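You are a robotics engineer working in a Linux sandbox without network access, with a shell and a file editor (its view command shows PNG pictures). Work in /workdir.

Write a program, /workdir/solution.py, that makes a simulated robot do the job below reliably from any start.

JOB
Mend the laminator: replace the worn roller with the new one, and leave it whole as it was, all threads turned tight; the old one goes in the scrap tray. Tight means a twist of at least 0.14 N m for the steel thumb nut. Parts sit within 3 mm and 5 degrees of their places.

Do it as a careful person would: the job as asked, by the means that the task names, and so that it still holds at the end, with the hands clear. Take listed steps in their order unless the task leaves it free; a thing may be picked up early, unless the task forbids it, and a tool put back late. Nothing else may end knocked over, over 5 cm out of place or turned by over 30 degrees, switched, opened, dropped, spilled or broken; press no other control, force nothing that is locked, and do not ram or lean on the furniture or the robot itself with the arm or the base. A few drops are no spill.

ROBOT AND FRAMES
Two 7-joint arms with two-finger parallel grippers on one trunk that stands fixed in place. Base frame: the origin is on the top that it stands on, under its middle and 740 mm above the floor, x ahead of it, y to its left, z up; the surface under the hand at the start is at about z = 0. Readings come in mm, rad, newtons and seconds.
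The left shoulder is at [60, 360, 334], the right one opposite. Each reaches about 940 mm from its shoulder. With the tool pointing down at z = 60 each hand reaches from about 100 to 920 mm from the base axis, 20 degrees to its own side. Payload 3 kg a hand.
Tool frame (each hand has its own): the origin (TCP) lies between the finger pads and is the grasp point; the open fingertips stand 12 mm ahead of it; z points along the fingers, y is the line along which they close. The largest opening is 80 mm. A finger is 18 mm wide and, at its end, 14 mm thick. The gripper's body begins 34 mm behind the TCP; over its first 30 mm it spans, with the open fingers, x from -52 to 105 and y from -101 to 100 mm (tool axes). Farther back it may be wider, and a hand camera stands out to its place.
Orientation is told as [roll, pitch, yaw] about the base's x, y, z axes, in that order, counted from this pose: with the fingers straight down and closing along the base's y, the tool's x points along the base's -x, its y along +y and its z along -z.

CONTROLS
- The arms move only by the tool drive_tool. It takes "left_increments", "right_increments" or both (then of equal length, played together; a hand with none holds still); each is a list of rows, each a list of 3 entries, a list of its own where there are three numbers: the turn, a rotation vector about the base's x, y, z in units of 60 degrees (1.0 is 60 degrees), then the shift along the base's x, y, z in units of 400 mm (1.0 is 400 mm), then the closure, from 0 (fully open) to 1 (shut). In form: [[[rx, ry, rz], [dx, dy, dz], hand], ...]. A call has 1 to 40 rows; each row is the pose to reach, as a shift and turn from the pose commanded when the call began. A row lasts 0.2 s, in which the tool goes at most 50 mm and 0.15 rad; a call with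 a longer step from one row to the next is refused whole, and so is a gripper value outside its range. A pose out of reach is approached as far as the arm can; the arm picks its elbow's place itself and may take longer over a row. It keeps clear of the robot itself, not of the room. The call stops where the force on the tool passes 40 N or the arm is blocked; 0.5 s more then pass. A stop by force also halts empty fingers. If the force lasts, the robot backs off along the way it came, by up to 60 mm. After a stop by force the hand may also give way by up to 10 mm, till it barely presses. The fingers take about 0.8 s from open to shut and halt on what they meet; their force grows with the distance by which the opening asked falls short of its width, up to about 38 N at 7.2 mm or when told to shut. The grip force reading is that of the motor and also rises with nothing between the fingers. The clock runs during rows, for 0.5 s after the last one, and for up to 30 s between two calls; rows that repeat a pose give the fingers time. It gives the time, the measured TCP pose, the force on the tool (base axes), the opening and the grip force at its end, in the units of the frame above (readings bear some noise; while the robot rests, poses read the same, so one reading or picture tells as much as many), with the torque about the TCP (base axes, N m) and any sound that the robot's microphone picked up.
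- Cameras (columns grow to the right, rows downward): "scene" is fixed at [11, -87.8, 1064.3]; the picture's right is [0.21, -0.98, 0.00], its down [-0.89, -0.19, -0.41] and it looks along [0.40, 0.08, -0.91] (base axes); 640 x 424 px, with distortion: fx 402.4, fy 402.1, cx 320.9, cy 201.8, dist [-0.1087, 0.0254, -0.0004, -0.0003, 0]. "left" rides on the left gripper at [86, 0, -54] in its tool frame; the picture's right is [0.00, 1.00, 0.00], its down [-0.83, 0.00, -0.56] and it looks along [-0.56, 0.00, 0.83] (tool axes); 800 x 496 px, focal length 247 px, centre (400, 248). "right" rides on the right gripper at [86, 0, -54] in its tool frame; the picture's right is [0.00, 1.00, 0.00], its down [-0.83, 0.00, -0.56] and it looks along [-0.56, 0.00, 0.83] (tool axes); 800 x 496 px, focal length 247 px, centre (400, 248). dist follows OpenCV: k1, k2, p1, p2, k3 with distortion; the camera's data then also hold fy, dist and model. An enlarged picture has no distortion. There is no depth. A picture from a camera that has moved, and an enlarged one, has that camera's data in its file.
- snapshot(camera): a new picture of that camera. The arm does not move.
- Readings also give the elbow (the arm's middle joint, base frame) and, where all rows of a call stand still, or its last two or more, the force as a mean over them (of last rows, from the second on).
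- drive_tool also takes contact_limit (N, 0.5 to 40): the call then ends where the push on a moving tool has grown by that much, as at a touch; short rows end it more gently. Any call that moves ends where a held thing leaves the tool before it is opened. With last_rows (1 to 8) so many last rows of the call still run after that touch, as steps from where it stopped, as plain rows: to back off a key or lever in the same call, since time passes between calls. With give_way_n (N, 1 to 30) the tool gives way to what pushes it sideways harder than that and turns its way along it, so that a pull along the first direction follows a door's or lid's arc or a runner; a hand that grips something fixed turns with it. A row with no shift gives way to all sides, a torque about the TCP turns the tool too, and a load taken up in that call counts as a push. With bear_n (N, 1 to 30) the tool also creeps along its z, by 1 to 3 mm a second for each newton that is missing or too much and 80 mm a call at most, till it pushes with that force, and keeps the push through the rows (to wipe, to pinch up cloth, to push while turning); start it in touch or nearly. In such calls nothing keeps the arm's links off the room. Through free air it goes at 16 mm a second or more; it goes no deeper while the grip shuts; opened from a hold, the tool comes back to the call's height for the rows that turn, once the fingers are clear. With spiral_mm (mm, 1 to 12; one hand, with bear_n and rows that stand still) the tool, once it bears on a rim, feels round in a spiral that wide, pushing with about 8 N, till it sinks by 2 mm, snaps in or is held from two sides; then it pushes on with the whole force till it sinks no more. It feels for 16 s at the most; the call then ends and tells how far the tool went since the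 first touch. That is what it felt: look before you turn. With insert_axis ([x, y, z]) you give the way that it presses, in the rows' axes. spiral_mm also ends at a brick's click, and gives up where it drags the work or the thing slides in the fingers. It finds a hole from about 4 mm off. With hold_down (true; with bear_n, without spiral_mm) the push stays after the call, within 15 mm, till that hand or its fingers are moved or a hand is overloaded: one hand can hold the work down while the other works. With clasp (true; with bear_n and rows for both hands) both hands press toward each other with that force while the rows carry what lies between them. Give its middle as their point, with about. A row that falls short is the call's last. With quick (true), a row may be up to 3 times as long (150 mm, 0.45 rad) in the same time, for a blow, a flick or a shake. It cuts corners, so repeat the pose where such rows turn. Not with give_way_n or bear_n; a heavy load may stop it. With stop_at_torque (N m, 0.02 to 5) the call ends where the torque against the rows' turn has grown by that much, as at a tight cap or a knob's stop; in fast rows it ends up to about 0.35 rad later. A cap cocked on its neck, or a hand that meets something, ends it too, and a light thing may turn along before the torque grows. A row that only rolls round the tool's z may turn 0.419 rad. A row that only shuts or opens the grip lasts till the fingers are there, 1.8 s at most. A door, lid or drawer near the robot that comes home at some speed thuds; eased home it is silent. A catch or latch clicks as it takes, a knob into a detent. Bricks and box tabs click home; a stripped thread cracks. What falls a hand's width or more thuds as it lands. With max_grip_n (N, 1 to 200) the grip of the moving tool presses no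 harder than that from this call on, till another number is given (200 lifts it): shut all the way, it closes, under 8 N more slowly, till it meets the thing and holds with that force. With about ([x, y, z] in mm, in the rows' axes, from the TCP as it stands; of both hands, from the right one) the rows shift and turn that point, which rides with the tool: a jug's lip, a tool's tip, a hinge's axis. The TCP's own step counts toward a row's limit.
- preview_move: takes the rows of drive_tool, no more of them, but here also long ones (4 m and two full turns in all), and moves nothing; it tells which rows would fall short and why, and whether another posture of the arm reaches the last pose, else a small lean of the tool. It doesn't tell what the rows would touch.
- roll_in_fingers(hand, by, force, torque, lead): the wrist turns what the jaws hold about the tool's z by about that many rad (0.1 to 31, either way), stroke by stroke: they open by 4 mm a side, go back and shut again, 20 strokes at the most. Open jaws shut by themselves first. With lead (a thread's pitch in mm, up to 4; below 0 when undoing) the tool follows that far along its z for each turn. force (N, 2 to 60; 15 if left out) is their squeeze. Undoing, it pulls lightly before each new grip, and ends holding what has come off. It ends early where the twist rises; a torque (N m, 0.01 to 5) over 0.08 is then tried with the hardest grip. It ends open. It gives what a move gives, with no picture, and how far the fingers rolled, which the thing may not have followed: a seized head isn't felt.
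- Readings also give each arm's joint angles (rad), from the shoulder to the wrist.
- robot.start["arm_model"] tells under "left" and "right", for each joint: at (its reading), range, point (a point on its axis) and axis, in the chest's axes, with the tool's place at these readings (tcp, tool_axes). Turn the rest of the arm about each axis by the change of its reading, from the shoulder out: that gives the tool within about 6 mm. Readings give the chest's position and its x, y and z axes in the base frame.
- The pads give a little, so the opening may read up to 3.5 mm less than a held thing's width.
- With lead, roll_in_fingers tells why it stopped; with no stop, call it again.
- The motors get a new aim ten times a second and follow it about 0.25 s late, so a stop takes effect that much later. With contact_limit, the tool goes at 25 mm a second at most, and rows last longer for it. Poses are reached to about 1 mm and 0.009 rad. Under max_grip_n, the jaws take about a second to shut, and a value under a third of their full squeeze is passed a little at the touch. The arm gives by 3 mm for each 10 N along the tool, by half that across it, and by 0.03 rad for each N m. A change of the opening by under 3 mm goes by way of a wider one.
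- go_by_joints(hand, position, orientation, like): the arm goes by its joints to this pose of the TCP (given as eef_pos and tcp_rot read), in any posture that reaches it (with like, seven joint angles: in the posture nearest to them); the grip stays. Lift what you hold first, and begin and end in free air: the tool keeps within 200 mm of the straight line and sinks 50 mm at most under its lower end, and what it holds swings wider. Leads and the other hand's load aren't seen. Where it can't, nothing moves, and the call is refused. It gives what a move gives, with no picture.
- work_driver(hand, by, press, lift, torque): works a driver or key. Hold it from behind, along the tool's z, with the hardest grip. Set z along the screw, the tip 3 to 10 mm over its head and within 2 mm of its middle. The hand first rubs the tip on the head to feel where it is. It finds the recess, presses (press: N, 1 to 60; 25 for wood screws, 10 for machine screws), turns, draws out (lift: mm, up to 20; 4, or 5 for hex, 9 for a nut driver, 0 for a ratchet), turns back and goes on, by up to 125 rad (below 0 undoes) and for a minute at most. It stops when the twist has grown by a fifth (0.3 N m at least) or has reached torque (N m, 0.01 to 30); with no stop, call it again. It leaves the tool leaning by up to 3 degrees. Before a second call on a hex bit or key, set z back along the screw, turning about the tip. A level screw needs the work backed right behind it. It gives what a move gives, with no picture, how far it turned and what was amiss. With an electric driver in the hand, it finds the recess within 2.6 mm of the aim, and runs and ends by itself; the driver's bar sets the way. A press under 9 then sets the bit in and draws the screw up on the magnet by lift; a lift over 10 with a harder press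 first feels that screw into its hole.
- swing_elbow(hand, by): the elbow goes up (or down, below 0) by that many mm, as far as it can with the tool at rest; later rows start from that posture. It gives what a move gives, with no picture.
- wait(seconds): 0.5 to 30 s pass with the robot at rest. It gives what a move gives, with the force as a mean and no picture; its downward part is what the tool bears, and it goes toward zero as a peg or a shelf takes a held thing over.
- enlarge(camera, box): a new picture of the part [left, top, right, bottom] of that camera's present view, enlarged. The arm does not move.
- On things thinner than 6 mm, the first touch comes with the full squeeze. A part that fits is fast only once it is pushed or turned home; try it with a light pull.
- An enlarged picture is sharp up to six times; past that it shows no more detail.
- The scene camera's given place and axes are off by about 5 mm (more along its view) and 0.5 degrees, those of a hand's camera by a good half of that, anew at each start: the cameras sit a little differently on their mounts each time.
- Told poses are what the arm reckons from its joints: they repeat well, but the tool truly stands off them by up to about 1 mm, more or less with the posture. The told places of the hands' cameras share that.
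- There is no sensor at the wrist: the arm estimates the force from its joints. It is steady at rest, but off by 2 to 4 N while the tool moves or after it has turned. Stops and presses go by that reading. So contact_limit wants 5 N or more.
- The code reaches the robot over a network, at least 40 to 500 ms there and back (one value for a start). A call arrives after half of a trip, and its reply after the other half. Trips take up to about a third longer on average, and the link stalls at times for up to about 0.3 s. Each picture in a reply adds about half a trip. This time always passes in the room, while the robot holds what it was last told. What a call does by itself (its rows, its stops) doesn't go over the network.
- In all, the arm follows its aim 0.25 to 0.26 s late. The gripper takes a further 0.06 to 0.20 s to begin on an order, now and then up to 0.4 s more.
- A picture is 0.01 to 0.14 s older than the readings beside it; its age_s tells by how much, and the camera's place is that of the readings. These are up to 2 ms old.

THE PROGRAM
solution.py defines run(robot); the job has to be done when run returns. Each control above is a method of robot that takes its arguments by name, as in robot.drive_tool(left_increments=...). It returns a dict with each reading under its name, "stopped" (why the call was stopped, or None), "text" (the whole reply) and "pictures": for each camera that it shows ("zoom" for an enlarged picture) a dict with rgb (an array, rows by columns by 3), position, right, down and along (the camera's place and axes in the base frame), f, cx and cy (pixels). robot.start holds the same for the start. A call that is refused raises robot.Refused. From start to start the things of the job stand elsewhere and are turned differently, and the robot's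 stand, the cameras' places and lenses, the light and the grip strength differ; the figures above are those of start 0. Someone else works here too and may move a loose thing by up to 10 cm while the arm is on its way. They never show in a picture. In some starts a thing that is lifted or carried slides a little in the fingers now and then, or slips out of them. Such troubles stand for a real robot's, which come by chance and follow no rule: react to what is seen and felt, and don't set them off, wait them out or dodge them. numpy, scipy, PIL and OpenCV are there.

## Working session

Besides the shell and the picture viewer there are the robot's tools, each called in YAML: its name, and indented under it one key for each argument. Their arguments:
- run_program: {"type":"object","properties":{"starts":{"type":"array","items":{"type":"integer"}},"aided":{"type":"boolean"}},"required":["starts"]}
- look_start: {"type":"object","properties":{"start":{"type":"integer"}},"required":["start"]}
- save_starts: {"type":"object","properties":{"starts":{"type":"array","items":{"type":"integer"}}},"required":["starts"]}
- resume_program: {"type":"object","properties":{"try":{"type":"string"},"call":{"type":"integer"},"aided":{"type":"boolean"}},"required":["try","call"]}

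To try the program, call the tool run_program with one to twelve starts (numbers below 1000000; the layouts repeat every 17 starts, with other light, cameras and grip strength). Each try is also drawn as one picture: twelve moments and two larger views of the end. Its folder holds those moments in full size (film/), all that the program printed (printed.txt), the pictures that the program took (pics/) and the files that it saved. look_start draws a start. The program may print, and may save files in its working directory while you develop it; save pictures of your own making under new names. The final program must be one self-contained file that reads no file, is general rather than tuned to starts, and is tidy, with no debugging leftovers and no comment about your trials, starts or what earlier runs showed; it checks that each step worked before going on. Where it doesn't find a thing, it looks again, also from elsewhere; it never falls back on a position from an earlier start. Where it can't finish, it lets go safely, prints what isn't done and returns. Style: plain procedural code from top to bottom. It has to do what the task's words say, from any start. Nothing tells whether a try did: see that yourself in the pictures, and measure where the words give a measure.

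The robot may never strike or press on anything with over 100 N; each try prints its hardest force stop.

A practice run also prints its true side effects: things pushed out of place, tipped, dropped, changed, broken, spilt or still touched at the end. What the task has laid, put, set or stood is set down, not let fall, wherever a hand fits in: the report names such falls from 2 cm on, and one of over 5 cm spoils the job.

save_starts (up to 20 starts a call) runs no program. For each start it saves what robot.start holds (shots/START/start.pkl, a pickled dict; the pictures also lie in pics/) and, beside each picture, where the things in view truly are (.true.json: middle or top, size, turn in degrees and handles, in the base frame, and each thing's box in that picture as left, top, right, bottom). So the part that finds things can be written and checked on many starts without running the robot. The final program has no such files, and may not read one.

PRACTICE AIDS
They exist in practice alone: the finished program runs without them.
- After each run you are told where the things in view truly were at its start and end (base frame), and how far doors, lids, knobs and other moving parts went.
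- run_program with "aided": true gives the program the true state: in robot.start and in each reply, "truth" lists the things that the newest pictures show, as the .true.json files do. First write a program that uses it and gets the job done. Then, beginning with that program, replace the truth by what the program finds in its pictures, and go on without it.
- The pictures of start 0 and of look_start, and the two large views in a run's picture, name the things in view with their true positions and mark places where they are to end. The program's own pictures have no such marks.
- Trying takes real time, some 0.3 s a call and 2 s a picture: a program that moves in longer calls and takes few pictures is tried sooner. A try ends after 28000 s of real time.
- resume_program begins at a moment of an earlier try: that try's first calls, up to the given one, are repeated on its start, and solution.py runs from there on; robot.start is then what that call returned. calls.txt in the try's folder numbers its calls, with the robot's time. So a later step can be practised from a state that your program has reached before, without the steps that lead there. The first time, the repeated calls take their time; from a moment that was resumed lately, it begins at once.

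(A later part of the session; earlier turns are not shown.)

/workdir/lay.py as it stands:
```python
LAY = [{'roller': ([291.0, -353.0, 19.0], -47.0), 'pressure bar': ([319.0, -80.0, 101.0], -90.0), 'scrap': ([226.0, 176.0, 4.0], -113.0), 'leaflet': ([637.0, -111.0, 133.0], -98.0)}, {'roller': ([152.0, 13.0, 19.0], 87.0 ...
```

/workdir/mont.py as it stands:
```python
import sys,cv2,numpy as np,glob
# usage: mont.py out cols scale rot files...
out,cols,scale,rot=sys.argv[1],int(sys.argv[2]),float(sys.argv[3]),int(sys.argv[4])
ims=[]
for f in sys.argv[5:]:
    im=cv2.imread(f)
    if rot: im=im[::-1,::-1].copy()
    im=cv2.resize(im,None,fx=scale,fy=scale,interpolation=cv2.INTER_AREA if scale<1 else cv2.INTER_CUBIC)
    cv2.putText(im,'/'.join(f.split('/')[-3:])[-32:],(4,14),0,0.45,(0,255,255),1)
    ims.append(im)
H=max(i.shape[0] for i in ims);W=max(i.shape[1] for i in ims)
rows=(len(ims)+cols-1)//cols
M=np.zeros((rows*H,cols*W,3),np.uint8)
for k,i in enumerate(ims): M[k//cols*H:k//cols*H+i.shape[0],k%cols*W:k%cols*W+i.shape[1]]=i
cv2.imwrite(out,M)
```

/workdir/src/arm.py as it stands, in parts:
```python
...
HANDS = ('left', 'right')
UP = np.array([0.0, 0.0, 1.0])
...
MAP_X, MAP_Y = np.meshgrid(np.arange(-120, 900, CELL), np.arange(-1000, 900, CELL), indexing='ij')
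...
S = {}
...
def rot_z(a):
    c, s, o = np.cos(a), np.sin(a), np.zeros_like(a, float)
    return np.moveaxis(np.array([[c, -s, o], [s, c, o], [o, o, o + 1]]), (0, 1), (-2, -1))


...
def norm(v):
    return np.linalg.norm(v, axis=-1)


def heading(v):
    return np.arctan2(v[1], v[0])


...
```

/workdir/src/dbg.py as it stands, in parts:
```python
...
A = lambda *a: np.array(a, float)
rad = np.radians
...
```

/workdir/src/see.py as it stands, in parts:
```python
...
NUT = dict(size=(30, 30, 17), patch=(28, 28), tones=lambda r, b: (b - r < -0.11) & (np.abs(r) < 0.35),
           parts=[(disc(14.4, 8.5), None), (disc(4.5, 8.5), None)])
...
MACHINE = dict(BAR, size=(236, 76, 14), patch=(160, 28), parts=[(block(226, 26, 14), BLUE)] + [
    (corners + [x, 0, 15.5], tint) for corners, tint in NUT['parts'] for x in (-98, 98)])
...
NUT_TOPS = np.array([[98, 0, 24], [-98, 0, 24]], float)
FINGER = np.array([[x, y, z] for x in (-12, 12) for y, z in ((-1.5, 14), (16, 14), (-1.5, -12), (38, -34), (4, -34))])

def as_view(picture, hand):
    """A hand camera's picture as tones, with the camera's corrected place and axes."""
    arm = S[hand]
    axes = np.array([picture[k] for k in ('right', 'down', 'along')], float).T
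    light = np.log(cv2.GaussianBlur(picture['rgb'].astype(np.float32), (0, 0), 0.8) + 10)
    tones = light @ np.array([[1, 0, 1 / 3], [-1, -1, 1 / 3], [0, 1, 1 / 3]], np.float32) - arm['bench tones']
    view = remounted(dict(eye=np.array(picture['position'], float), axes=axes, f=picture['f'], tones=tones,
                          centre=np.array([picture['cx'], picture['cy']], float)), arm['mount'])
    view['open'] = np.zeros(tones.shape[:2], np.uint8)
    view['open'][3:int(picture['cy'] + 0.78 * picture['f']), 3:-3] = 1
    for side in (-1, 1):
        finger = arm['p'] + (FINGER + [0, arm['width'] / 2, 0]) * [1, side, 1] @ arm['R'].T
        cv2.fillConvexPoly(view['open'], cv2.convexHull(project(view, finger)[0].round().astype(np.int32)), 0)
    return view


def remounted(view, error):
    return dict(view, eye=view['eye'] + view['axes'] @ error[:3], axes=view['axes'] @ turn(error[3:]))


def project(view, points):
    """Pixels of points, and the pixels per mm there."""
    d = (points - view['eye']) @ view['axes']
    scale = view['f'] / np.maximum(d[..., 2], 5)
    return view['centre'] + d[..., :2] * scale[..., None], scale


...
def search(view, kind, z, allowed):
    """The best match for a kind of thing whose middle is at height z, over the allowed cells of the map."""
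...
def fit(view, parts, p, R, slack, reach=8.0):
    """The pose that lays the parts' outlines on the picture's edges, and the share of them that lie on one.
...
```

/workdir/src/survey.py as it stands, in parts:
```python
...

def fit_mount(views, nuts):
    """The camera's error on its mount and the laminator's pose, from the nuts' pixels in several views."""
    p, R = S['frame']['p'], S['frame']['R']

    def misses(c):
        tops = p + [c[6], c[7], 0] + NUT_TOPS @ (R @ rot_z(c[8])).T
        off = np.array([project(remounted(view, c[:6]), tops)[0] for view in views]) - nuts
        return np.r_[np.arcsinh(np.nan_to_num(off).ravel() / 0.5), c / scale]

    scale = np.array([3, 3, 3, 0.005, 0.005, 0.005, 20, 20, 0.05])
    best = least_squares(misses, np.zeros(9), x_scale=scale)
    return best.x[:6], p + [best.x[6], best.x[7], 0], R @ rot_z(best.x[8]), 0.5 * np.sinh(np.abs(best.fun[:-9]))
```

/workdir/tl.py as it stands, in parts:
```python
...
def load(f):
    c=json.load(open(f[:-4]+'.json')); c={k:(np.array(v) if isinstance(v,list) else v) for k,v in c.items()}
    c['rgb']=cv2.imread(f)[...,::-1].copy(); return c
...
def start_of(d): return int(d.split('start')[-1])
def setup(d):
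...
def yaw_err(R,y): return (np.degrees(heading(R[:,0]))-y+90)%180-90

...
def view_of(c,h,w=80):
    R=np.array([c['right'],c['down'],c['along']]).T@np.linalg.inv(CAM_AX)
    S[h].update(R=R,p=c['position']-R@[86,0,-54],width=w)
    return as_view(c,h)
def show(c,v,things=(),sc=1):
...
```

View /workdir/v/a.png

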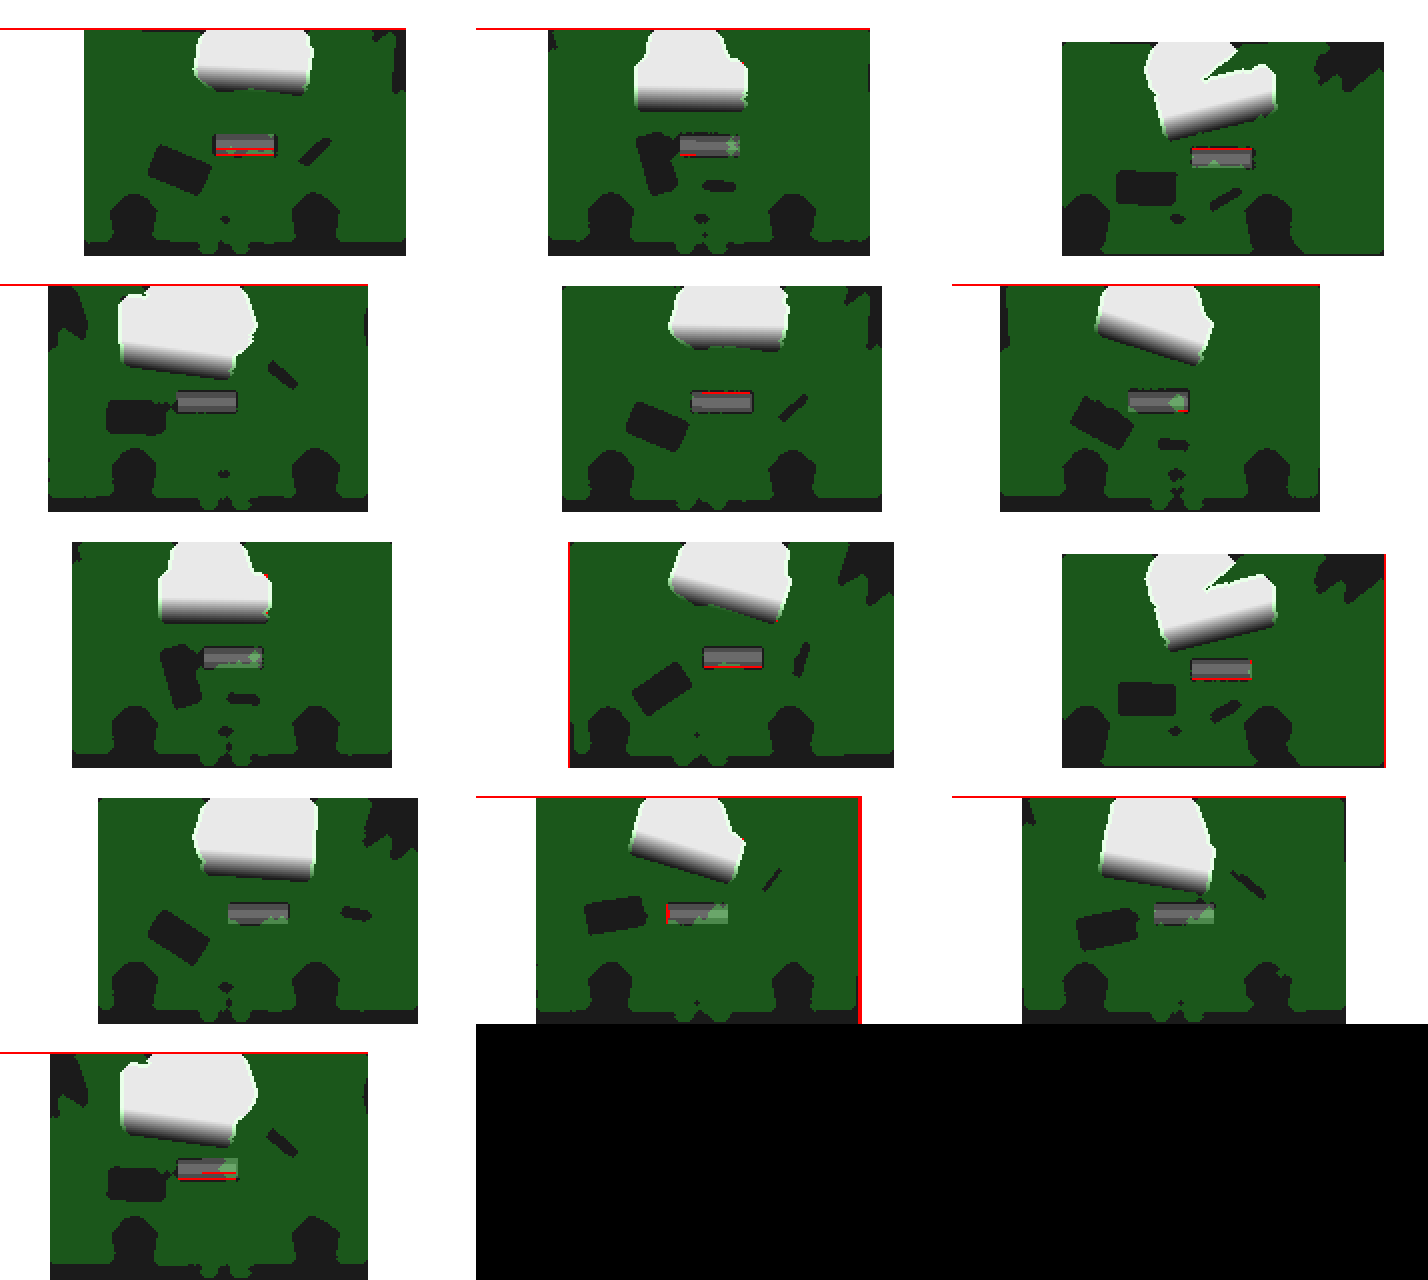

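```bash
cd /workdir && cat > t5.py <<'EOF'
exec(open('tl.py').read())
FLAT=A(20,20,.05,.003,.003,.2)
ims=[]
def calib(d,verbose=False):
    L=LAY[start_of(d)%17]
    vs=setup(d)
    (s,p,R),v=max(((search(v,MACHINE,101,MAP_X>50),v) for v in vs),key=lambda a:a[0][0])
    p,R,su=fit(v,MACHINE['parts'],p,R,FLAT,24); S['frame']=dict(kind=MACHINE,p=p,R=R)
    for h in HANDS:
        views,nuts,sus=[],[],[]
        for f in sorted(glob.glob(f'{d}/pics/*_{h}.png'))[2:6]:
            c=load(f); v=view_of(c,h); views.append(v)
            p,R,su=fit(v,MACHINE['parts'],S['frame']['p'],S['frame']['R'],FLAT,24); row=[];th=[]
            for top in p+NUT_TOPS@R.T:
                q,Rq,su=fit(v,NUT['parts'],top-8.5*UP,R,A(10,10,4,.003,.003,.003),8); sus.append(su)
                row.append(project(v,q+8.5*UP)[0]); th.append((NUT['parts'],q,Rq))
            nuts.append(row)
            if verbose: ims.append(show(c,v,th))
        m,p,R,res=fit_mount(views,np.array(nuts))
        S[h]['mount']=m; S[h]['frame']=(p,R)
        if verbose: print(d[-2:],h[0],'sup %.2f'%min(sus),m[:3],np.degrees(m[3:]),'| %.1f %.1f %.2f'%(*(p-L['pressure bar'][0])[:2],yaw_err(R,-90)),'res %.2f %.2f'%(np.sqrt((res**2).mean()),res.max()))
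if __name__=='__main__':
  for d in sorted(glob.glob('runs/022_*')+glob.glob('runs/012_*')): calib(d,True)
  cv2.imwrite('v/a.png',np.vstack([np.hstack(ims[i:i+2]) for i in (0,12)]))
EOF
python3 t5.py
```

```text
t0 l sup 0.99 [-2.21  2.56 -3.04] [-0.32 -0.04  0.01] | 0.2 0.5 0.29 res 0.25 0.47
t0 r sup 0.96 [ 2.15 -0.52  3.19] [0.19 0.06 0.01] | -0.6 0.1 -0.52 res 0.36 0.65
t2 l sup 0.98 [ 1.19 -1.67  1.11] [ 0.15  0.01 -0.01] | -0.2 -0.1 -0.23 res 0.23 0.39
t2 r sup 0.97 [-0.55 -0.2   2.  ] [0.15 0.2  0.15] | 0.8 0.3 0.03 res 0.30 0.76
t4 l sup 0.99 [-1.42  0.54  0.23] [-0.32 -0.03  0.  ] | -0.5 1.1 0.09 res 0.21 0.46
t4 r sup 0.00 [4.86 1.14 0.74] [0.48 0.18 0.05] | 0.1 0.5 0.12 res 1.04 3.95
t8 l sup 0.99 [-2.69  0.73 -6.82] [-0.14 -0.08 -0.01] | -0.1 -0.0 0.23 res 0.73 1.85
t8 r sup 0.97 [ 1.84 -0.3   4.33] [0.12 0.08 0.01] | 0.6 0.9 -0.03 res 0.53 1.43
17 l sup 0.95 [ 0.42  3.21 -0.17] [-0.22  0.   -0.01] | -0.5 0.1 -0.03 res 0.27 0.65
17 r sup 0.98 [ 4.07 -1.96 -1.6 ] [-0.1   0.05 -0.03] | 0.4 -0.5 -0.05 res 0.27 0.66
18 l sup 0.96 [ 0.06 -0.59  0.83] [-0.02  0.12  0.08] | 0.2 0.0 -0.26 res 0.29 0.77
18 r sup 0.97 [-0.31 -0.    0.87] [ 0.04 -0.02 -0.01] | 0.1 0.8 0.04 res 0.21 0.39
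19 l sup 0.94 [-0.04  2.    1.74] [-0.13  0.03  0.02] | 0.2 -0.8 -0.07 res 0.36 1.20
19 r sup 0.96 [-0.26  2.11 -0.7 ] [-0.22  0.04  0.04] | -0.1 -0.5 -0.05 res 0.15 0.31
20 l sup 0.97 [ 0.86 -1.75 -3.75] [-0.17 -0.01 -0.02] | -0.3 0.1 0.09 res 0.40 0.99
20 r sup 0.86 [-2.95 -1.47  5.93] [-0.08 -0.01  0.05] | -0.9 0.4 0.10 res 0.49 1.10
21 l sup 0.98 [ 0.9  -1.66 -3.21] [-0.14  0.06  0.03] | 0.3 -0.2 0.20 res 0.42 1.02
21 r sup 0.00 [4.09 4.   2.71] [ 0.51 -0.02 -0.08] | 0.1 1.4 0.31 res 2.52 9.02
22 l sup 0.97 [ 2.8   0.42 -0.98] [-0.2   0.08  0.01] | 0.2 0.5 -0.11 res 0.27 0.57
22 r sup 0.96 [ 0.48 -1.44 -1.31] [-0.22  0.08  0.05] | -0.6 -0.4 -0.28 res 0.38 0.85
23 l sup 0.96 [2.1  2.24 5.58] [-0.03  0.2   0.11] | -0.2 0.1 -0.11 res 0.47 1.41
23 r sup 0.95 [-3.63  2.03  1.72] [ 0.01 -0.05  0.02] | 1.3 -0.3 -0.18 res 0.43 1.09
24 l sup 0.98 [0.7  0.06 0.98] [-0.09  0.04  0.01] | 0.3 0.1 0.04 res 0.32 0.87
24 r sup 0.96 [1.95 2.13 3.28] [0.11 0.08 0.02] | -0.8 0.6 0.16 res 0.45 0.88
25 l sup 0.42 [ 0.06 -0.13  0.19] [-0.01  0.15  0.05] | 6.1 6.1 -3.70 res 12.47 34.04
25 r sup 0.98 [ 1.38 -1.06 -0.53] [-0.05  0.22  0.12] | 1.5 0.1 0.08 res 0.22 0.40
```

View /workdir/v/a.png

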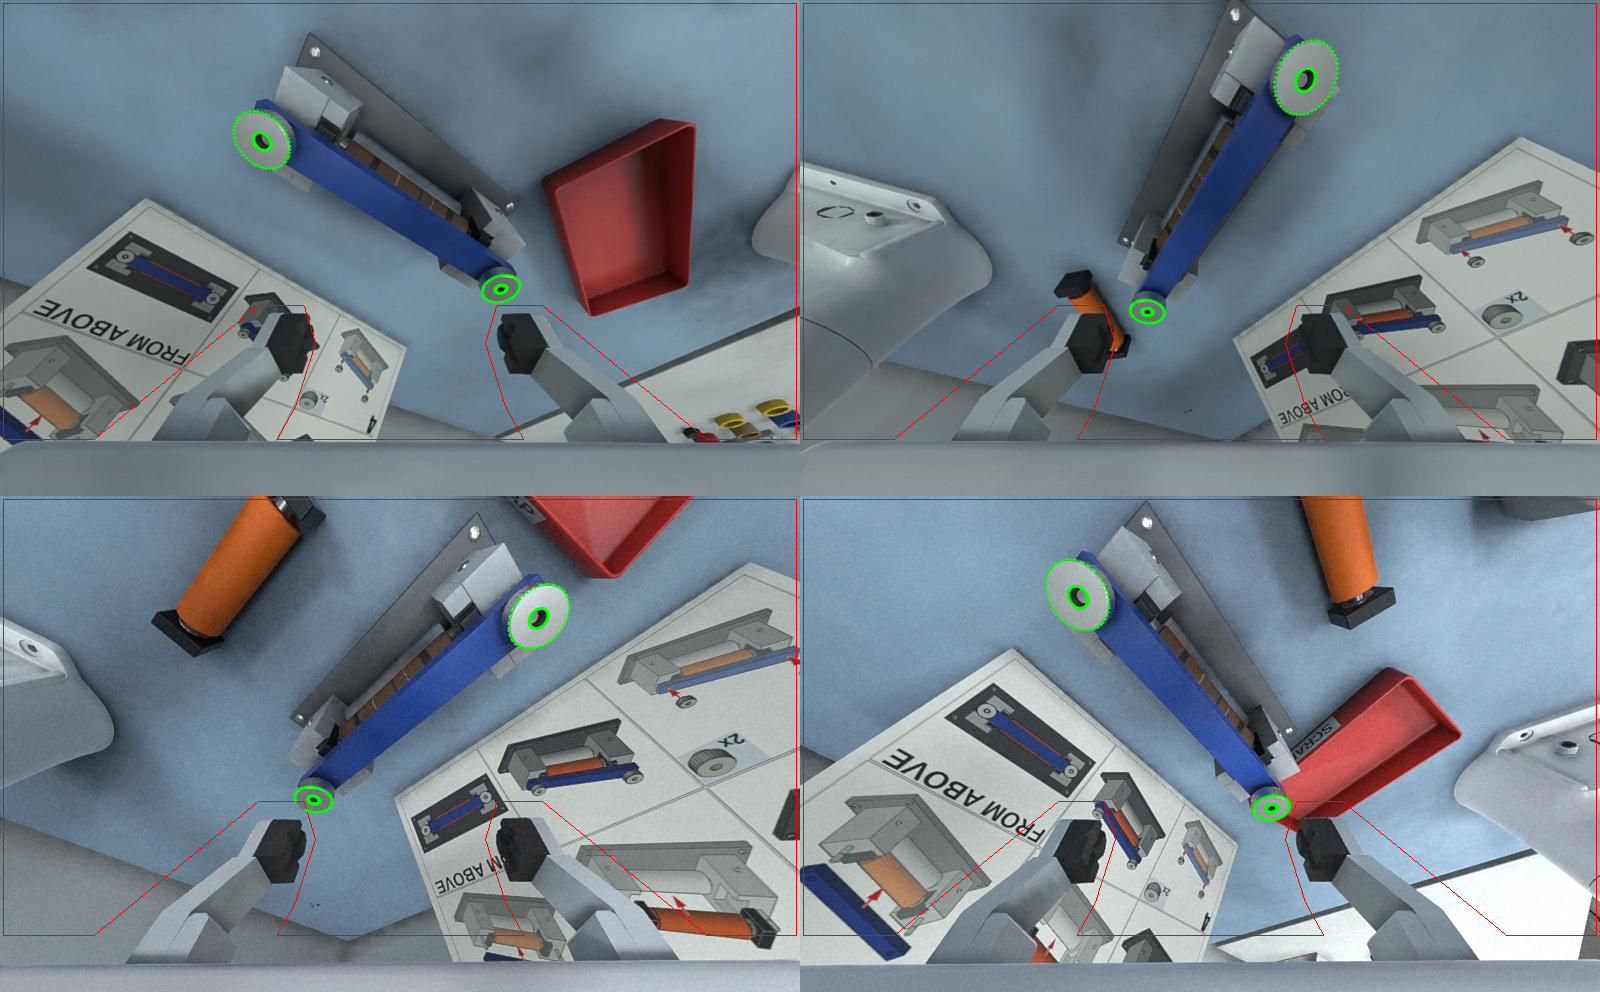

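```bash
cd /workdir && cat > t6.py <<'EOF'
exec(open('tl.py').read())
FLAT=A(20,20,.05,.003,.003,.2)
D=[]
for d in sorted(glob.glob('runs/022_*')+glob.glob('runs/012_*')):
    L=LAY[start_of(d)%17]
    vs=setup(d)
    for h in HANDS:
        views,nuts=[],[]
        P,R0=A(*L['pressure bar'][0]),rot_z(-np.pi/2)
        for f in sorted(glob.glob(f'{d}/pics/*_{h}.png'))[2:6]:
            c=load(f); v=view_of(c,h); views.append({k:v[k] for k in ('eye','axes','f','centre')})
            p,R,su=fit(v,MACHINE['parts'],P,R0,FLAT,12); row=[];th=[]
            for top in p+NUT_TOPS@R.T:
                q,Rq,su=fit(v,NUT['parts'],top-8.5*UP,R,A(10,10,4,.003,.003,.003),8)
                row.append(project(v,q+8.5*UP)[0] if su>.7 else [np.nan]*2)
            nuts.append(row)
        D.append((d[-2:],h,P,views,np.array(nuts)))
pickle.dump(D,open('v/cal.pkl','wb'))
EOF
python3 t6.py; cat > t7.py <<'EOF'
exec(open('tl.py').read())
D=pickle.load(open('v/cal.pkl','rb'))
R0=rot_z(-np.pi/2)
for d,h,P,views,nuts in D:
    o=''
    for scale in (A(3,3,6,.005,.005,.005,20,20,.05,1e-6,1e-6),A(3,3,6,.005,.005,.005,20,20,.05,.03,1e-6),A(3,3,6,.005,.005,.005,20,20,.05,1e-6,.05)):
        def pr(v,c,tops):
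            v=dict(remounted(v,c[:6]),f=v['f']*(1+c[9])); u=project(v,tops)[0]-v['centre']
            return v['centre']+u*(1+c[10]*(norm(u)/v['f'])**2)[:,None]
        def misses(c):
            tops=P+[c[6],c[7],0]+NUT_TOPS@(R0@rot_z(c[8])).T
            off=np.array([pr(v,c,tops) for v in views])-nuts
            return np.r_[np.nan_to_num(off).ravel()/.3,c/scale]
        b=least_squares(misses,np.zeros(11),x_scale=scale); c=b.x
        o+=' | z %4.1f f %5.3f k %5.3f xy %4.1f %4.1f r %.2f'%(c[2],c[9],c[10],c[6],c[7],.3*np.sqrt((b.fun[:-11]**2).mean()))
    print(d,h[0],'%.0f'%views[0]['f'],np.isnan(nuts).sum()//2,o)
EOF
python3 t7.py; ls runs/022_start25/pics/*left.png; cat runs/022_start25/pics/000_left.json
```

```text
t0 l 247 0  | z -3.1 f 0.000 k -0.000 xy  0.1  0.5 r 0.26 | z -3.4 f 0.002 k -0.000 xy  0.1  0.5 r 0.26 | z -2.8 f 0.000 k -0.004 xy  0.1  0.5 r 0.26
t0 r 247 0  | z  3.3 f 0.000 k -0.000 xy -0.7  0.1 r 0.38 | z  1.6 f 0.012 k 0.000 xy -0.7  0.1 r 0.35 | z  4.5 f 0.000 k -0.019 xy -0.7  0.1 r 0.36
t2 l 247 0  | z  1.1 f 0.000 k -0.000 xy -0.2 -0.1 r 0.22 | z -0.1 f 0.008 k -0.000 xy -0.2 -0.1 r 0.20 | z  2.5 f 0.000 k -0.021 xy -0.2 -0.1 r 0.18
t2 r 247 0  | z  2.0 f 0.000 k -0.000 xy  0.7  0.4 r 0.26 | z -0.3 f 0.016 k 0.000 xy  0.7  0.4 r 0.18 | z  3.9 f 0.000 k -0.028 xy  0.7  0.4 r 0.19
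t4 l 247 0  | z  0.2 f 0.000 k 0.000 xy -0.5  1.1 r 0.28 | z  0.1 f 0.001 k 0.000 xy -0.5  1.1 r 0.28 | z  0.1 f 0.000 k 0.002 xy -0.5  1.1 r 0.28
t4 r 247 1  | z  1.8 f -0.000 k 0.000 xy  0.2  0.2 r 0.26 | z  2.2 f -0.002 k 0.000 xy  0.2  0.2 r 0.26 | z  0.0 f 0.000 k 0.015 xy -0.0  0.6 r 0.21
t8 l 247 0  | z -6.9 f -0.000 k -0.000 xy -0.1  0.1 r 0.20 | z -6.6 f -0.002 k -0.000 xy -0.1  0.1 r 0.20 | z -6.8 f -0.000 k -0.002 xy -0.1  0.1 r 0.20
t8 r 247 0  | z  4.2 f 0.000 k -0.000 xy  0.6  0.9 r 0.21 | z  3.5 f 0.005 k 0.000 xy  0.6  0.9 r 0.20 | z  4.8 f 0.000 k -0.009 xy  0.6  0.9 r 0.20
17 l 247 0  | z -0.2 f -0.000 k 0.000 xy -0.5  0.1 r 0.24 | z  0.3 f -0.003 k 0.000 xy -0.5  0.1 r 0.24 | z -0.6 f -0.000 k 0.006 xy -0.5  0.1 r 0.24
17 r 247 0  | z -1.6 f -0.000 k 0.000 xy  0.3 -0.5 r 0.24 | z -1.0 f -0.004 k -0.000 xy  0.3 -0.5 r 0.24 | z -1.7 f -0.000 k 0.002 xy  0.3 -0.5 r 0.24
18 l 247 0  | z  0.9 f 0.000 k -0.000 xy  0.1  0.0 r 0.23 | z  0.8 f 0.001 k -0.000 xy  0.1  0.0 r 0.23 | z  1.0 f -0.000 k -0.002 xy  0.1  0.0 r 0.23
18 r 247 0  | z  0.9 f -0.000 k 0.000 xy -0.0  0.8 r 0.25 | z  1.3 f -0.003 k 0.000 xy -0.0  0.8 r 0.24 | z  0.5 f 0.000 k 0.007 xy -0.0  0.8 r 0.24
19 l 247 0  | z  1.8 f 0.000 k -0.000 xy  0.2 -0.9 r 0.32 | z  1.6 f 0.001 k 0.000 xy  0.2 -0.9 r 0.32 | z  2.0 f 0.000 k -0.002 xy  0.2 -0.9 r 0.32
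19 r 247 0  | z -0.7 f 0.000 k -0.000 xy -0.2 -0.4 r 0.14 | z -1.3 f 0.004 k -0.000 xy -0.2 -0.4 r 0.13 | z -0.3 f 0.000 k -0.007 xy -0.2 -0.4 r 0.13
20 l 247 0  | z -3.9 f -0.000 k 0.000 xy -0.4  0.1 r 0.26 | z -3.0 f -0.006 k -0.000 xy -0.4  0.1 r 0.26 | z -4.5 f -0.000 k 0.010 xy -0.4  0.1 r 0.26
20 r 247 0  | z  5.9 f -0.000 k 0.000 xy -1.1  0.4 r 0.38 | z  6.3 f -0.003 k 0.000 xy -1.1  0.4 r 0.38 | z  4.1 f 0.000 k 0.027 xy -1.1  0.6 r 0.34
21 l 247 0  | z -3.3 f -0.000 k 0.000 xy  0.3 -0.2 r 0.17 | z -2.2 f -0.007 k -0.000 xy  0.3 -0.2 r 0.16 | z -4.2 f -0.000 k 0.014 xy  0.3 -0.2 r 0.16
21 r 247 1  | z  5.0 f 0.000 k 0.000 xy  0.1  0.8 r 0.27 | z  3.7 f 0.009 k 0.000 xy  0.2  0.8 r 0.24 | z  5.0 f 0.000 k 0.000 xy  0.1  0.8 r 0.27
22 l 247 0  | z -1.0 f -0.000 k 0.000 xy  0.1  0.5 r 0.27 | z -0.3 f -0.005 k -0.000 xy  0.1  0.5 r 0.26 | z -1.1 f -0.000 k 0.002 xy  0.1  0.5 r 0.27
22 r 247 0  | z -1.3 f -0.000 k 0.000 xy -0.6 -0.4 r 0.36 | z -0.3 f -0.007 k 0.000 xy -0.6 -0.4 r 0.36 | z -2.3 f -0.000 k 0.016 xy -0.6 -0.3 r 0.35
23 l 247 0  | z  5.5 f 0.000 k -0.000 xy -0.3  0.0 r 0.21 | z  5.1 f 0.003 k -0.000 xy -0.3  0.0 r 0.21 | z  6.0 f -0.000 k -0.006 xy -0.3  0.0 r 0.20
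23 r 247 0  | z  1.7 f 0.000 k -0.000 xy  1.2 -0.4 r 0.20 | z  0.7 f 0.007 k 0.000 xy  1.2 -0.4 r 0.19 | z  2.1 f 0.000 k -0.006 xy  1.2 -0.4 r 0.20
24 l 247 0  | z  0.9 f -0.000 k 0.000 xy  0.2  0.1 r 0.18 | z  1.0 f -0.000 k -0.000 xy  0.2  0.1 r 0.18 | z  0.9 f -0.000 k 0.001 xy  0.2  0.1 r 0.18
24 r 247 0  | z  3.2 f 0.000 k -0.000 xy -0.8  0.7 r 0.28 | z  0.8 f 0.017 k -0.000 xy -0.8  0.7 r 0.20 | z  5.1 f 0.000 k -0.026 xy -0.8  0.7 r 0.20
25 l 247 3  | z  1.6 f -0.000 k -0.000 xy  2.6  5.0 r 5.28 | z 38.9 f -0.249 k -0.000 xy  2.6  4.9 r 4.68 | z  1.6 f -0.000 k -0.000 xy  2.6  5.0 r 5.28
25 r 247 0  | z -0.5 f -0.000 k 0.000 xy  1.5  0.1 r 0.24 | z  0.2 f -0.005 k 0.000 xy  1.5  0.1 r 0.24 | z -1.2 f -0.000 k 0.011 xy  1.5  0.1 r 0.24
runs/022_start25/pics/000_left.png
runs/022_start25/pics/008_left.png
runs/022_start25/pics/016_left.png
runs/022_start25/pics/022_left.png
runs/022_start25/pics/028_left.png
runs/022_start25/pics/037_left.png
{"position": [443.8, 310.4, 359.3], "right": [0.002, 1.0, 0.0001], "down": [0.8268, -0.0017, 0.5624], "along": [0.5624, -0.001, -0.8268], "f": 247.2, "cx": 400.0, "cy": 248.0, "age_s": 0.038}
```

```bash
cd /workdir && python3 mont.py v/a.png 2 1 0 runs/022_start25/pics/0{16,22,28,37}_left.png; grep -n "" runs/022_start25/calls.txt | sed -n 8,40p | cut -c1-150
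```

```text
8:8 11.1 s snapshot
9:9 11.7 s snapshot
10:10 14.2 s go_by_joints
11:11 15.9 s go_by_joints
12:12 17.6 s go_by_joints
13:13 18.0 s snapshot
14:14 18.6 s enlarge
15:15 19.1 s enlarge
16:16 21.7 s go_by_joints
17:17 23.8 s go_by_joints
18:18 24.1 s snapshot
19:19 24.7 s enlarge
20:20 25.3 s enlarge
21:21 27.8 s go_by_joints
22:22 29.9 s go_by_joints
23:23 30.3 s snapshot
24:24 30.8 s enlarge
25:25 31.4 s enlarge
26:26 34.4 s go_by_joints
27:27 37.0 s go_by_joints
28:28 39.6 s go_by_joints
29:29 42.2 s go_by_joints
30:30 42.6 s snapshot
31:31 43.1 s enlarge
32:32 43.7 s enlarge
33:33 46.0 s go_by_joints
34:34 47.7 s go_by_joints
35:35 49.5 s go_by_joints
36:36 51.4 s go_by_joints
37:37 52.9 s go_by_joints
38:38 54.5 s go_by_joints
39:39 56.4 s go_by_joints
40:40 56.8 s snapshot
```

View /workdir/v/a.png

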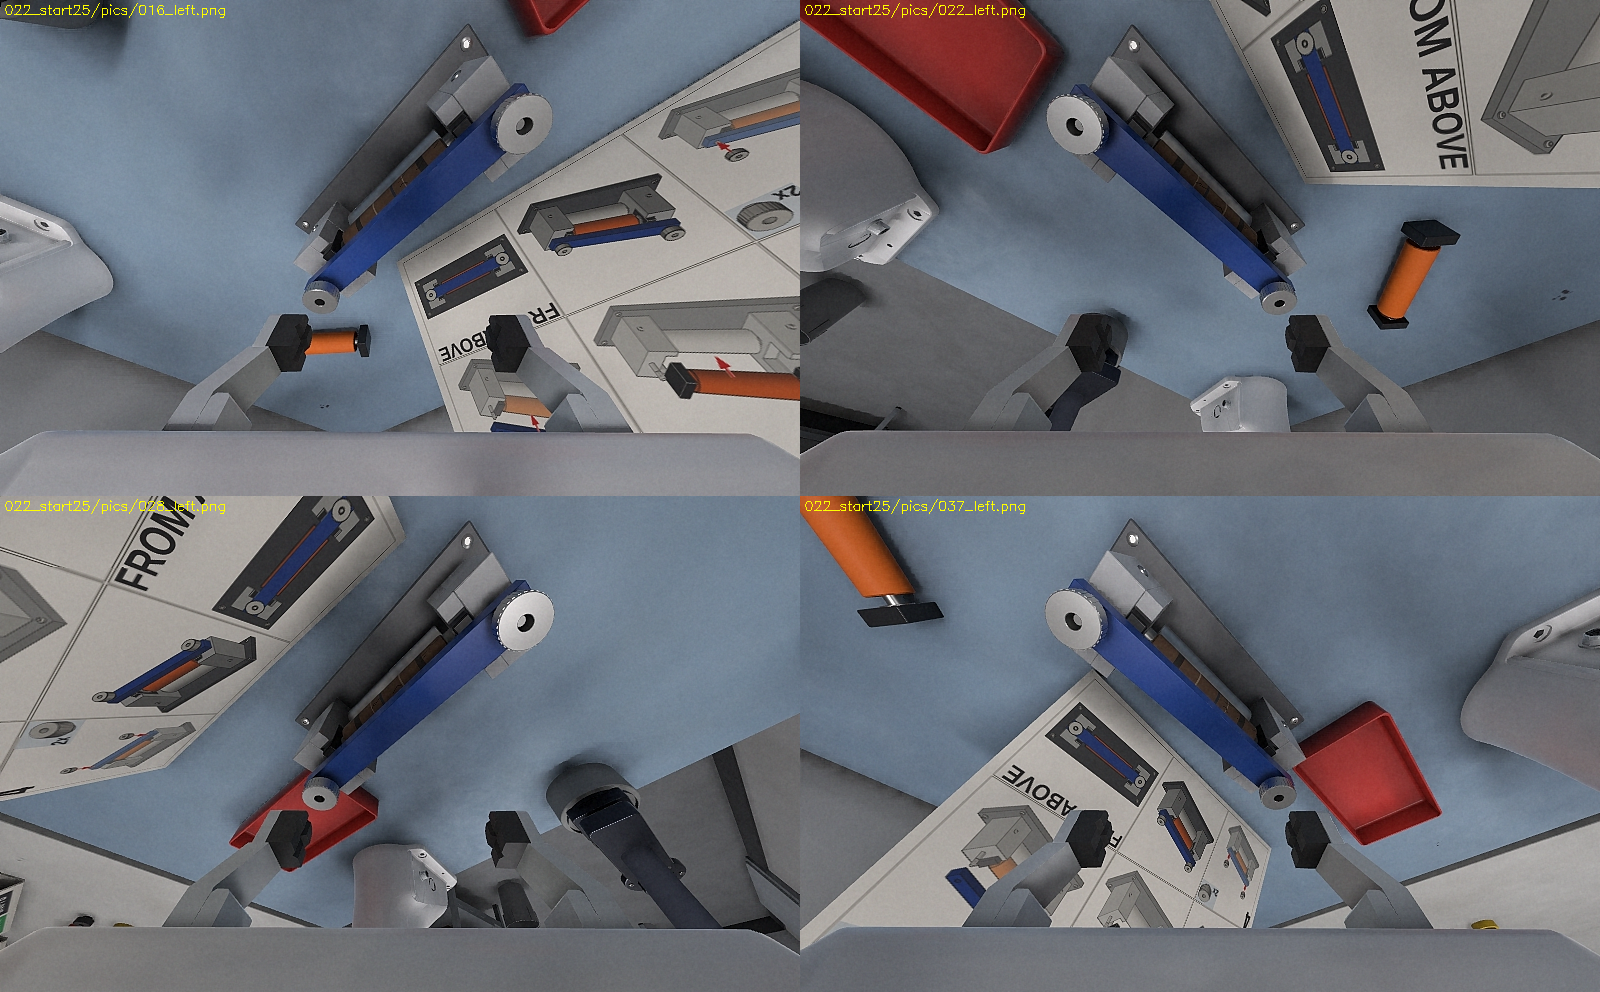

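```bash
cd /workdir && python3 - <<'EOF'
s=open('/workdir/src/see.py').read()
s=s.replace("    view['open'][3:int(picture['cy'] + 0.78 * picture['f']), 3:-3] = 1\n","    view['open'][3:min(int(project(view, arm['p'] + arm['R'] @ [22, 0, -33])[0][1]), len(tones) - 3), 3:-3] = 1\n")
s+='''

def best_fit(view, parts, guesses, slack, reach=8.0):
    return max((fit(view, parts, p, R, slack, reach) for p, R in guesses), key=lambda found: found[2])
'''
s=s.replace("FINGER = np","LEVEL = np.array([20, 20, 0.01, 1e-4, 1e-4, 0.2])\nFINGER = np")
open('/workdir/src/see.py','w').write(s)
s=open('/workdir/src/survey.py').read()
s=s.replace("scale = np.array([3, 3, 3,","scale = np.array([3, 3, 6,")
s=s.replace('''def fit_mount(''','''def nut_pixels(view):
    """Where the tops of the two seated nuts are in a view; NaN for one that is not seen well."""
    frame = S['frame']
    guesses = [(frame['p'] + z * UP, frame['R']) for z in (0, -6, 6, -12, 12)]
    p, R, _ = best_fit(view, MACHINE['parts'], guesses, LEVEL + [0, 0, 8, 0, 0, 0], 24)
    fits = [fit(view, NUT['parts'], top - 8.5 * UP, R, LEVEL + [0, 0, 4, 0, 0, 0]) for top in p + NUT_TOPS @ R.T]
    return [project(view, q + 8.5 * UP)[0] * (1 if support > 0.75 else np.nan) for q, _, support in fits]


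def fit_mount(''')
open('/workdir/src/survey.py','w').write(s)
EOF
cat > t5.py <<'EOF'
exec(open('tl.py').read())
def calib(d,verbose=False):
    L=LAY[start_of(d)%17]
    vs=setup(d)
    (s,p,R),v=max(((search(v,MACHINE,101,MAP_X>50),v) for v in vs),key=lambda a:a[0][0])
    p,R,su=fit(v,MACHINE['parts'],p,R,LEVEL,24); S['frame']=dict(kind=MACHINE,p=p,R=R)
    out={}
    for h in HANDS:
        views=[view_of(load(f),h) for f in sorted(glob.glob(f'{d}/pics/*_{h}.png'))[2:6]]
        nuts=np.array([nut_pixels(v) for v in views])
        m,p,R,res=fit_mount(views,nuts)
        out[h]=(m,S[h]['bench tones'],p,R)
        if verbose: print(d[-2:],h[0],np.isnan(nuts).sum()//2,m[:3],np.degrees(m[3:]),'| %.1f %.1f %.2f'%(*(p-L['pressure bar'][0])[:2],yaw_err(R,-90)),'res %.2f %.2f'%(np.sqrt((res**2).mean()),res.max()))
    return out
C={d:calib(d,True) for d in sorted(glob.glob('runs/022_*')+glob.glob('runs/012_*'))}
pickle.dump(C,open('v/mounts.pkl','wb'))
EOF
time python3 t5.py; grep " T " runs/022_start*/printed.txt | cut -c10-120 | head -30
```

```text
t0 l 0 [-2.32  2.71 -3.01] [-0.28 -0.01  0.04] | 0.1 0.5 0.29 res 0.28 0.70
t0 r 0 [ 2.16 -0.83  3.24] [0.1  0.07 0.01] | -0.8 0.1 -0.53 res 0.34 0.75
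t2 l 0 [ 1.18 -1.84  1.19] [ 0.09  0.01 -0.01] | -0.3 -0.1 -0.23 res 0.22 0.40
t2 r 0 [-0.54 -0.35  2.1 ] [0.09 0.2  0.15] | 0.7 0.3 0.03 res 0.25 0.61
t4 l 0 [-1.52  0.8   0.19] [-0.22 -0.01  0.02] | -0.5 1.0 0.09 res 0.31 0.85
t4 r 1 [ 4.88 -0.67  1.79] [-0.03  0.18  0.04] | 0.3 0.3 0.08 res 0.29 0.82
t8 l 0 [-3.06  0.89 -6.93] [-0.17  0.02  0.07] | -0.1 0.1 0.16 res 0.21 0.48
t8 r 0 [ 1.71 -0.68  4.24] [0.03 0.13 0.05] | 0.6 0.9 -0.03 res 0.20 0.38
17 l 0 [ 0.41  3.3  -0.26] [-0.17  0.   -0.  ] | -0.5 0.1 -0.03 res 0.24 0.64
17 r 0 [ 4.04 -1.96 -1.6 ] [-0.09  0.06 -0.03] | 0.3 -0.5 -0.05 res 0.24 0.60
18 l 0 [ 0.12 -0.63  0.89] [-0.05  0.1   0.06] | 0.1 0.0 -0.26 res 0.24 0.47
18 r 0 [-0.29 -0.09  0.91] [ 0.01 -0.03 -0.02] | -0.0 0.8 0.04 res 0.26 0.51
19 l 0 [-0.    1.94  1.74] [-0.14  0.02  0.01] | 0.1 -0.8 -0.07 res 0.35 1.10
19 r 0 [-0.31  2.26 -0.79] [-0.16  0.05  0.04] | -0.2 -0.5 -0.05 res 0.18 0.31
20 l 0 [ 0.59 -1.79 -3.92] [-0.17  0.06  0.03] | -0.4 0.1 0.10 res 0.27 0.64
20 r 0 [-3.37 -1.75  5.87] [-0.14  0.11  0.13] | -1.1 0.4 0.04 res 0.41 1.01
21 l 0 [ 0.65 -1.71 -3.4 ] [-0.15  0.13  0.08] | 0.2 -0.2 0.22 res 0.19 0.47
21 r 1 [3.68 1.31 5.  ] [-0.2  0.1  0. ] | 0.1 0.8 -0.09 res 0.29 0.69
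22 l 0 [ 2.7   0.43 -1.02] [-0.17  0.11  0.03] | 0.1 0.5 -0.11 res 0.28 0.74
22 r 0 [ 0.59 -1.47 -1.33] [-0.21  0.05  0.03] | -0.7 -0.4 -0.28 res 0.38 1.08
23 l 0 [2.15 1.76 5.6 ] [-0.17  0.18  0.09] | -0.4 0.0 -0.05 res 0.21 0.47
23 r 0 [-3.71  1.81  1.67] [-0.06 -0.04  0.03] | 1.2 -0.4 -0.12 res 0.20 0.41
24 l 0 [ 0.55 -0.05  0.96] [-0.14  0.08  0.04] | 0.1 0.1 0.05 res 0.19 0.44
24 r 0 [1.83 1.86 3.27] [0.01 0.11 0.05] | -0.8 0.6 0.17 res 0.24 0.47
25 l 0 [  0.78   0.43 -11.33] [-0.14  0.01 -0.01] | -0.2 -0.1 -0.20 res 0.20 0.38
25 r 0 [ 1.43 -1.11 -0.57] [-0.07  0.21  0.11] | 1.5 0.1 0.08 res 0.27 0.57
start17/printed.txt:   T roller [291.0, -353.0, 19.0] -47.0 0 [0.0, 38.0]
start17/printed.txt:   T worn roller [319.0, -80.0, 75.0] -90.0 0 [56.0, 94.0]
start17/printed.txt:   T roller [290.0, -353.0, 87.0] -48.0 0 [67.0, 106.0]
start17/printed.txt:   T worn roller [319.0, -80.0, 75.0] -90.0 0 [56.0, 94.0]
start17/printed.txt:   T roller [319.0, -80.0, 167.0] -90.0 0 [148.0, 186.0]
start17/printed.txt:   T worn roller [319.0, -80.0, 75.0] -90.0 0 [56.0, 94.0]
start19/printed.txt:   T roller [162.0, -67.0, 19.0] 85.0 0 [0.0, 38.0]
start19/printed.txt:   T worn roller [319.0, -30.0, 75.0] -90.0 0 [56.0, 94.0]
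start19/printed.txt:   T roller [162.0, -67.0, 87.0] 85.0 0 [68.0, 106.0]
start19/printed.txt:   T worn roller [319.0, -30.0, 75.0] -90.0 0 [56.0, 94.0]
start19/printed.txt:   T roller [319.0, -30.0, 167.0] 90.0 0 [148.0, 186.0]
start19/printed.txt:   T worn roller [319.0, -30.0, 75.0] -90.0 0 [56.0, 94.0]
start20/printed.txt:   T roller [305.0, -397.0, 19.0] 162.0 0 [0.0, 38.0]
start20/printed.txt:   T worn roller [319.0, -130.0, 75.0] -90.0 0 [56.0, 94.0]
start20/printed.txt:   T roller [305.0, -397.0, 85.0] 162.0 0 [66.0, 104.0]
start20/printed.txt:   T worn roller [319.0, -130.0, 75.0] -90.0 0 [56.0, 94.0]
start20/printed.txt:   T roller [319.0, -129.0, 167.0] -90.0 0 [147.0, 186.0]
start20/printed.txt:   T worn roller [319.0, -130.0, 75.0] -90.0 0 [56.0, 94.0]
start21/printed.txt:   T roller [113.0, -184.0, 19.0] -59.0 0 [0.0, 38.0]
start21/printed.txt:   T worn roller [269.0, -180.0, 75.0] -90.0 0 [56.0, 94.0]
start21/printed.txt:   T roller [112.0, -184.0, 86.0] -59.0 0 [67.0, 105.0]
start21/printed.txt:   T worn roller [269.0, -180.0, 75.0] -90.0 0 [56.0, 94.0]
start21/printed.txt:   T roller [269.0, -181.0, 167.0] 89.0 0 [147.0, 186.0]
start21/printed.txt:   T worn roller [269.0, -180.0, 75.0] -90.0 0 [56.0, 94.0]
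start22/printed.txt:   T roller [324.0, -496.0, 19.0] 79.0 0 [0.0, 38.0]
start22/printed.txt:   T worn roller [319.0, -130.0, 75.0] -90.0 0 [56.0, 94.0]
start22/printed.txt:   T roller [323.0, -497.0, 86.0] 79.0 0 [67.0, 106.0]
start22/printed.txt:   T worn roller [319.0, -130.0, 75.0] -90.0 0 [56.0, 94.0]
start23/printed.txt:   T roller [449.0, -271.0, 19.0] -38.0 0 [0.0, 38.0]
start23/printed.txt:   T worn roller [319.0, 20.0, 75.0] -90.0 0 [56.0, 94.0]
real	1m23.470s
user	1m23.925s
sys	0m0.796s
```

```bash
cd /workdir && cat > t8.py <<'EOF'
exec(open('tl.py').read())
import re
C=pickle.load(open('v/mounts.pkl','rb'))
ims=[]
for d in sorted(glob.glob('runs/022_*')):
    T=[(A(*eval(m[0])),float(m[1])) for m in re.findall(r'T roller (\[.*?\]) (\S+)',open(d+'/printed.txt').read())]
    fs=sorted(glob.glob(f'{d}/pics/*_right.png'))[6:]
    if len(fs)<5: continue
    setup(d); h='right'; S[h]['mount'],S[h]['bench tones']=C[d][h][:2]
    o=''
    for f,(P,y),w,held in zip([fs[0],fs[1],fs[3],fs[4]],[T[0],T[0],T[1],T[2]],(80,56,33.3,33.3),(0,0,1,1)):
        c=load(f); v=view_of(c,h,w)
        p0,R0=P+[2,-2,0],rot_z(rad(y+2))
        if held: p0,R0=S[h]['p']-[0,0,3],rot_z(heading(S[h]['R'][:,0]))
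        p,R,su=fit(v,ROLLER['parts'],p0,R0,A(4,.5,3,.05,.1,.02) if held else LEVEL)
        o+=' | %.2f %4.1f %4.1f %4.1f y%4.1f p%4.1f'%(su,*(p-P),yaw_err(R,y),np.degrees(R[2,0]))
        ims.append(show(c,v,[(ROLLER['parts'],p,R)])[:,150:650])
    print(d[-2:],o)
cv2.imwrite('v/a.png',np.vstack([np.hstack(ims[i:i+4]) for i in (0,8)]))
EOF
python3 t8.py
```

```text
17  | 0.91  0.8 -0.1 -0.0 y-0.0 p-0.0 | 0.72  0.8 -0.1 -0.0 y 0.0 p-0.0 | 0.70  1.1 -0.3 -2.0 y 0.4 p 0.3 | 0.79 -0.1  0.1  0.7 y 0.4 p-2.0
19  | 0.88 -0.1 -0.2 -0.0 y-0.0 p 0.0 | 0.73 -0.2 -0.1 -0.0 y 0.2 p 0.0 | 0.81  0.2  0.3  0.5 y 0.1 p-1.7 | 0.76 -0.8  0.4  0.5 y 0.5 p-1.5
20  | 0.91 -0.4  0.5 -0.0 y-0.4 p-0.0 | 0.74 -0.2  0.4 -0.0 y-0.3 p-0.0 | 0.77  0.4  0.3  0.8 y-0.4 p-1.7 | 0.81 -0.8  0.5 -0.4 y-0.3 p-1.1
21  | 0.86 -0.2  1.2 -0.0 y-0.3 p-0.0 | 0.73 -0.2  1.3 -0.0 y-0.4 p-0.0 | 0.74  0.1  1.1  0.8 y-0.1 p-2.0 | 0.81  1.0  0.5  0.3 y 0.4 p-1.5
23  | 0.87  1.3 -0.8 -0.0 y-0.0 p-0.0 | 0.71  1.3 -0.9 -0.0 y-0.1 p 0.0 | 0.75  1.8 -0.3  1.7 y-0.1 p-2.2 | 0.78  0.5 -0.2  0.5 y 0.1 p-1.4
24  | 0.88 -0.4  1.1 -0.0 y 0.0 p 0.0 | 0.74 -0.4  0.9 -0.0 y 0.1 p 0.0 | 0.78  0.1  0.5  0.3 y 0.3 p-0.8 | 0.79 -0.1  1.3  0.2 y 0.6 p-1.2
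25  | 0.87  1.9 -0.2 -0.0 y 0.4 p-0.0 | 0.75  1.7 -0.8 -0.0 y 0.5 p-0.0 | 0.81  1.2 -0.3  0.7 y 0.4 p-2.3 | 0.74  1.9  0.8  1.1 y 0.3 p 0.4
```

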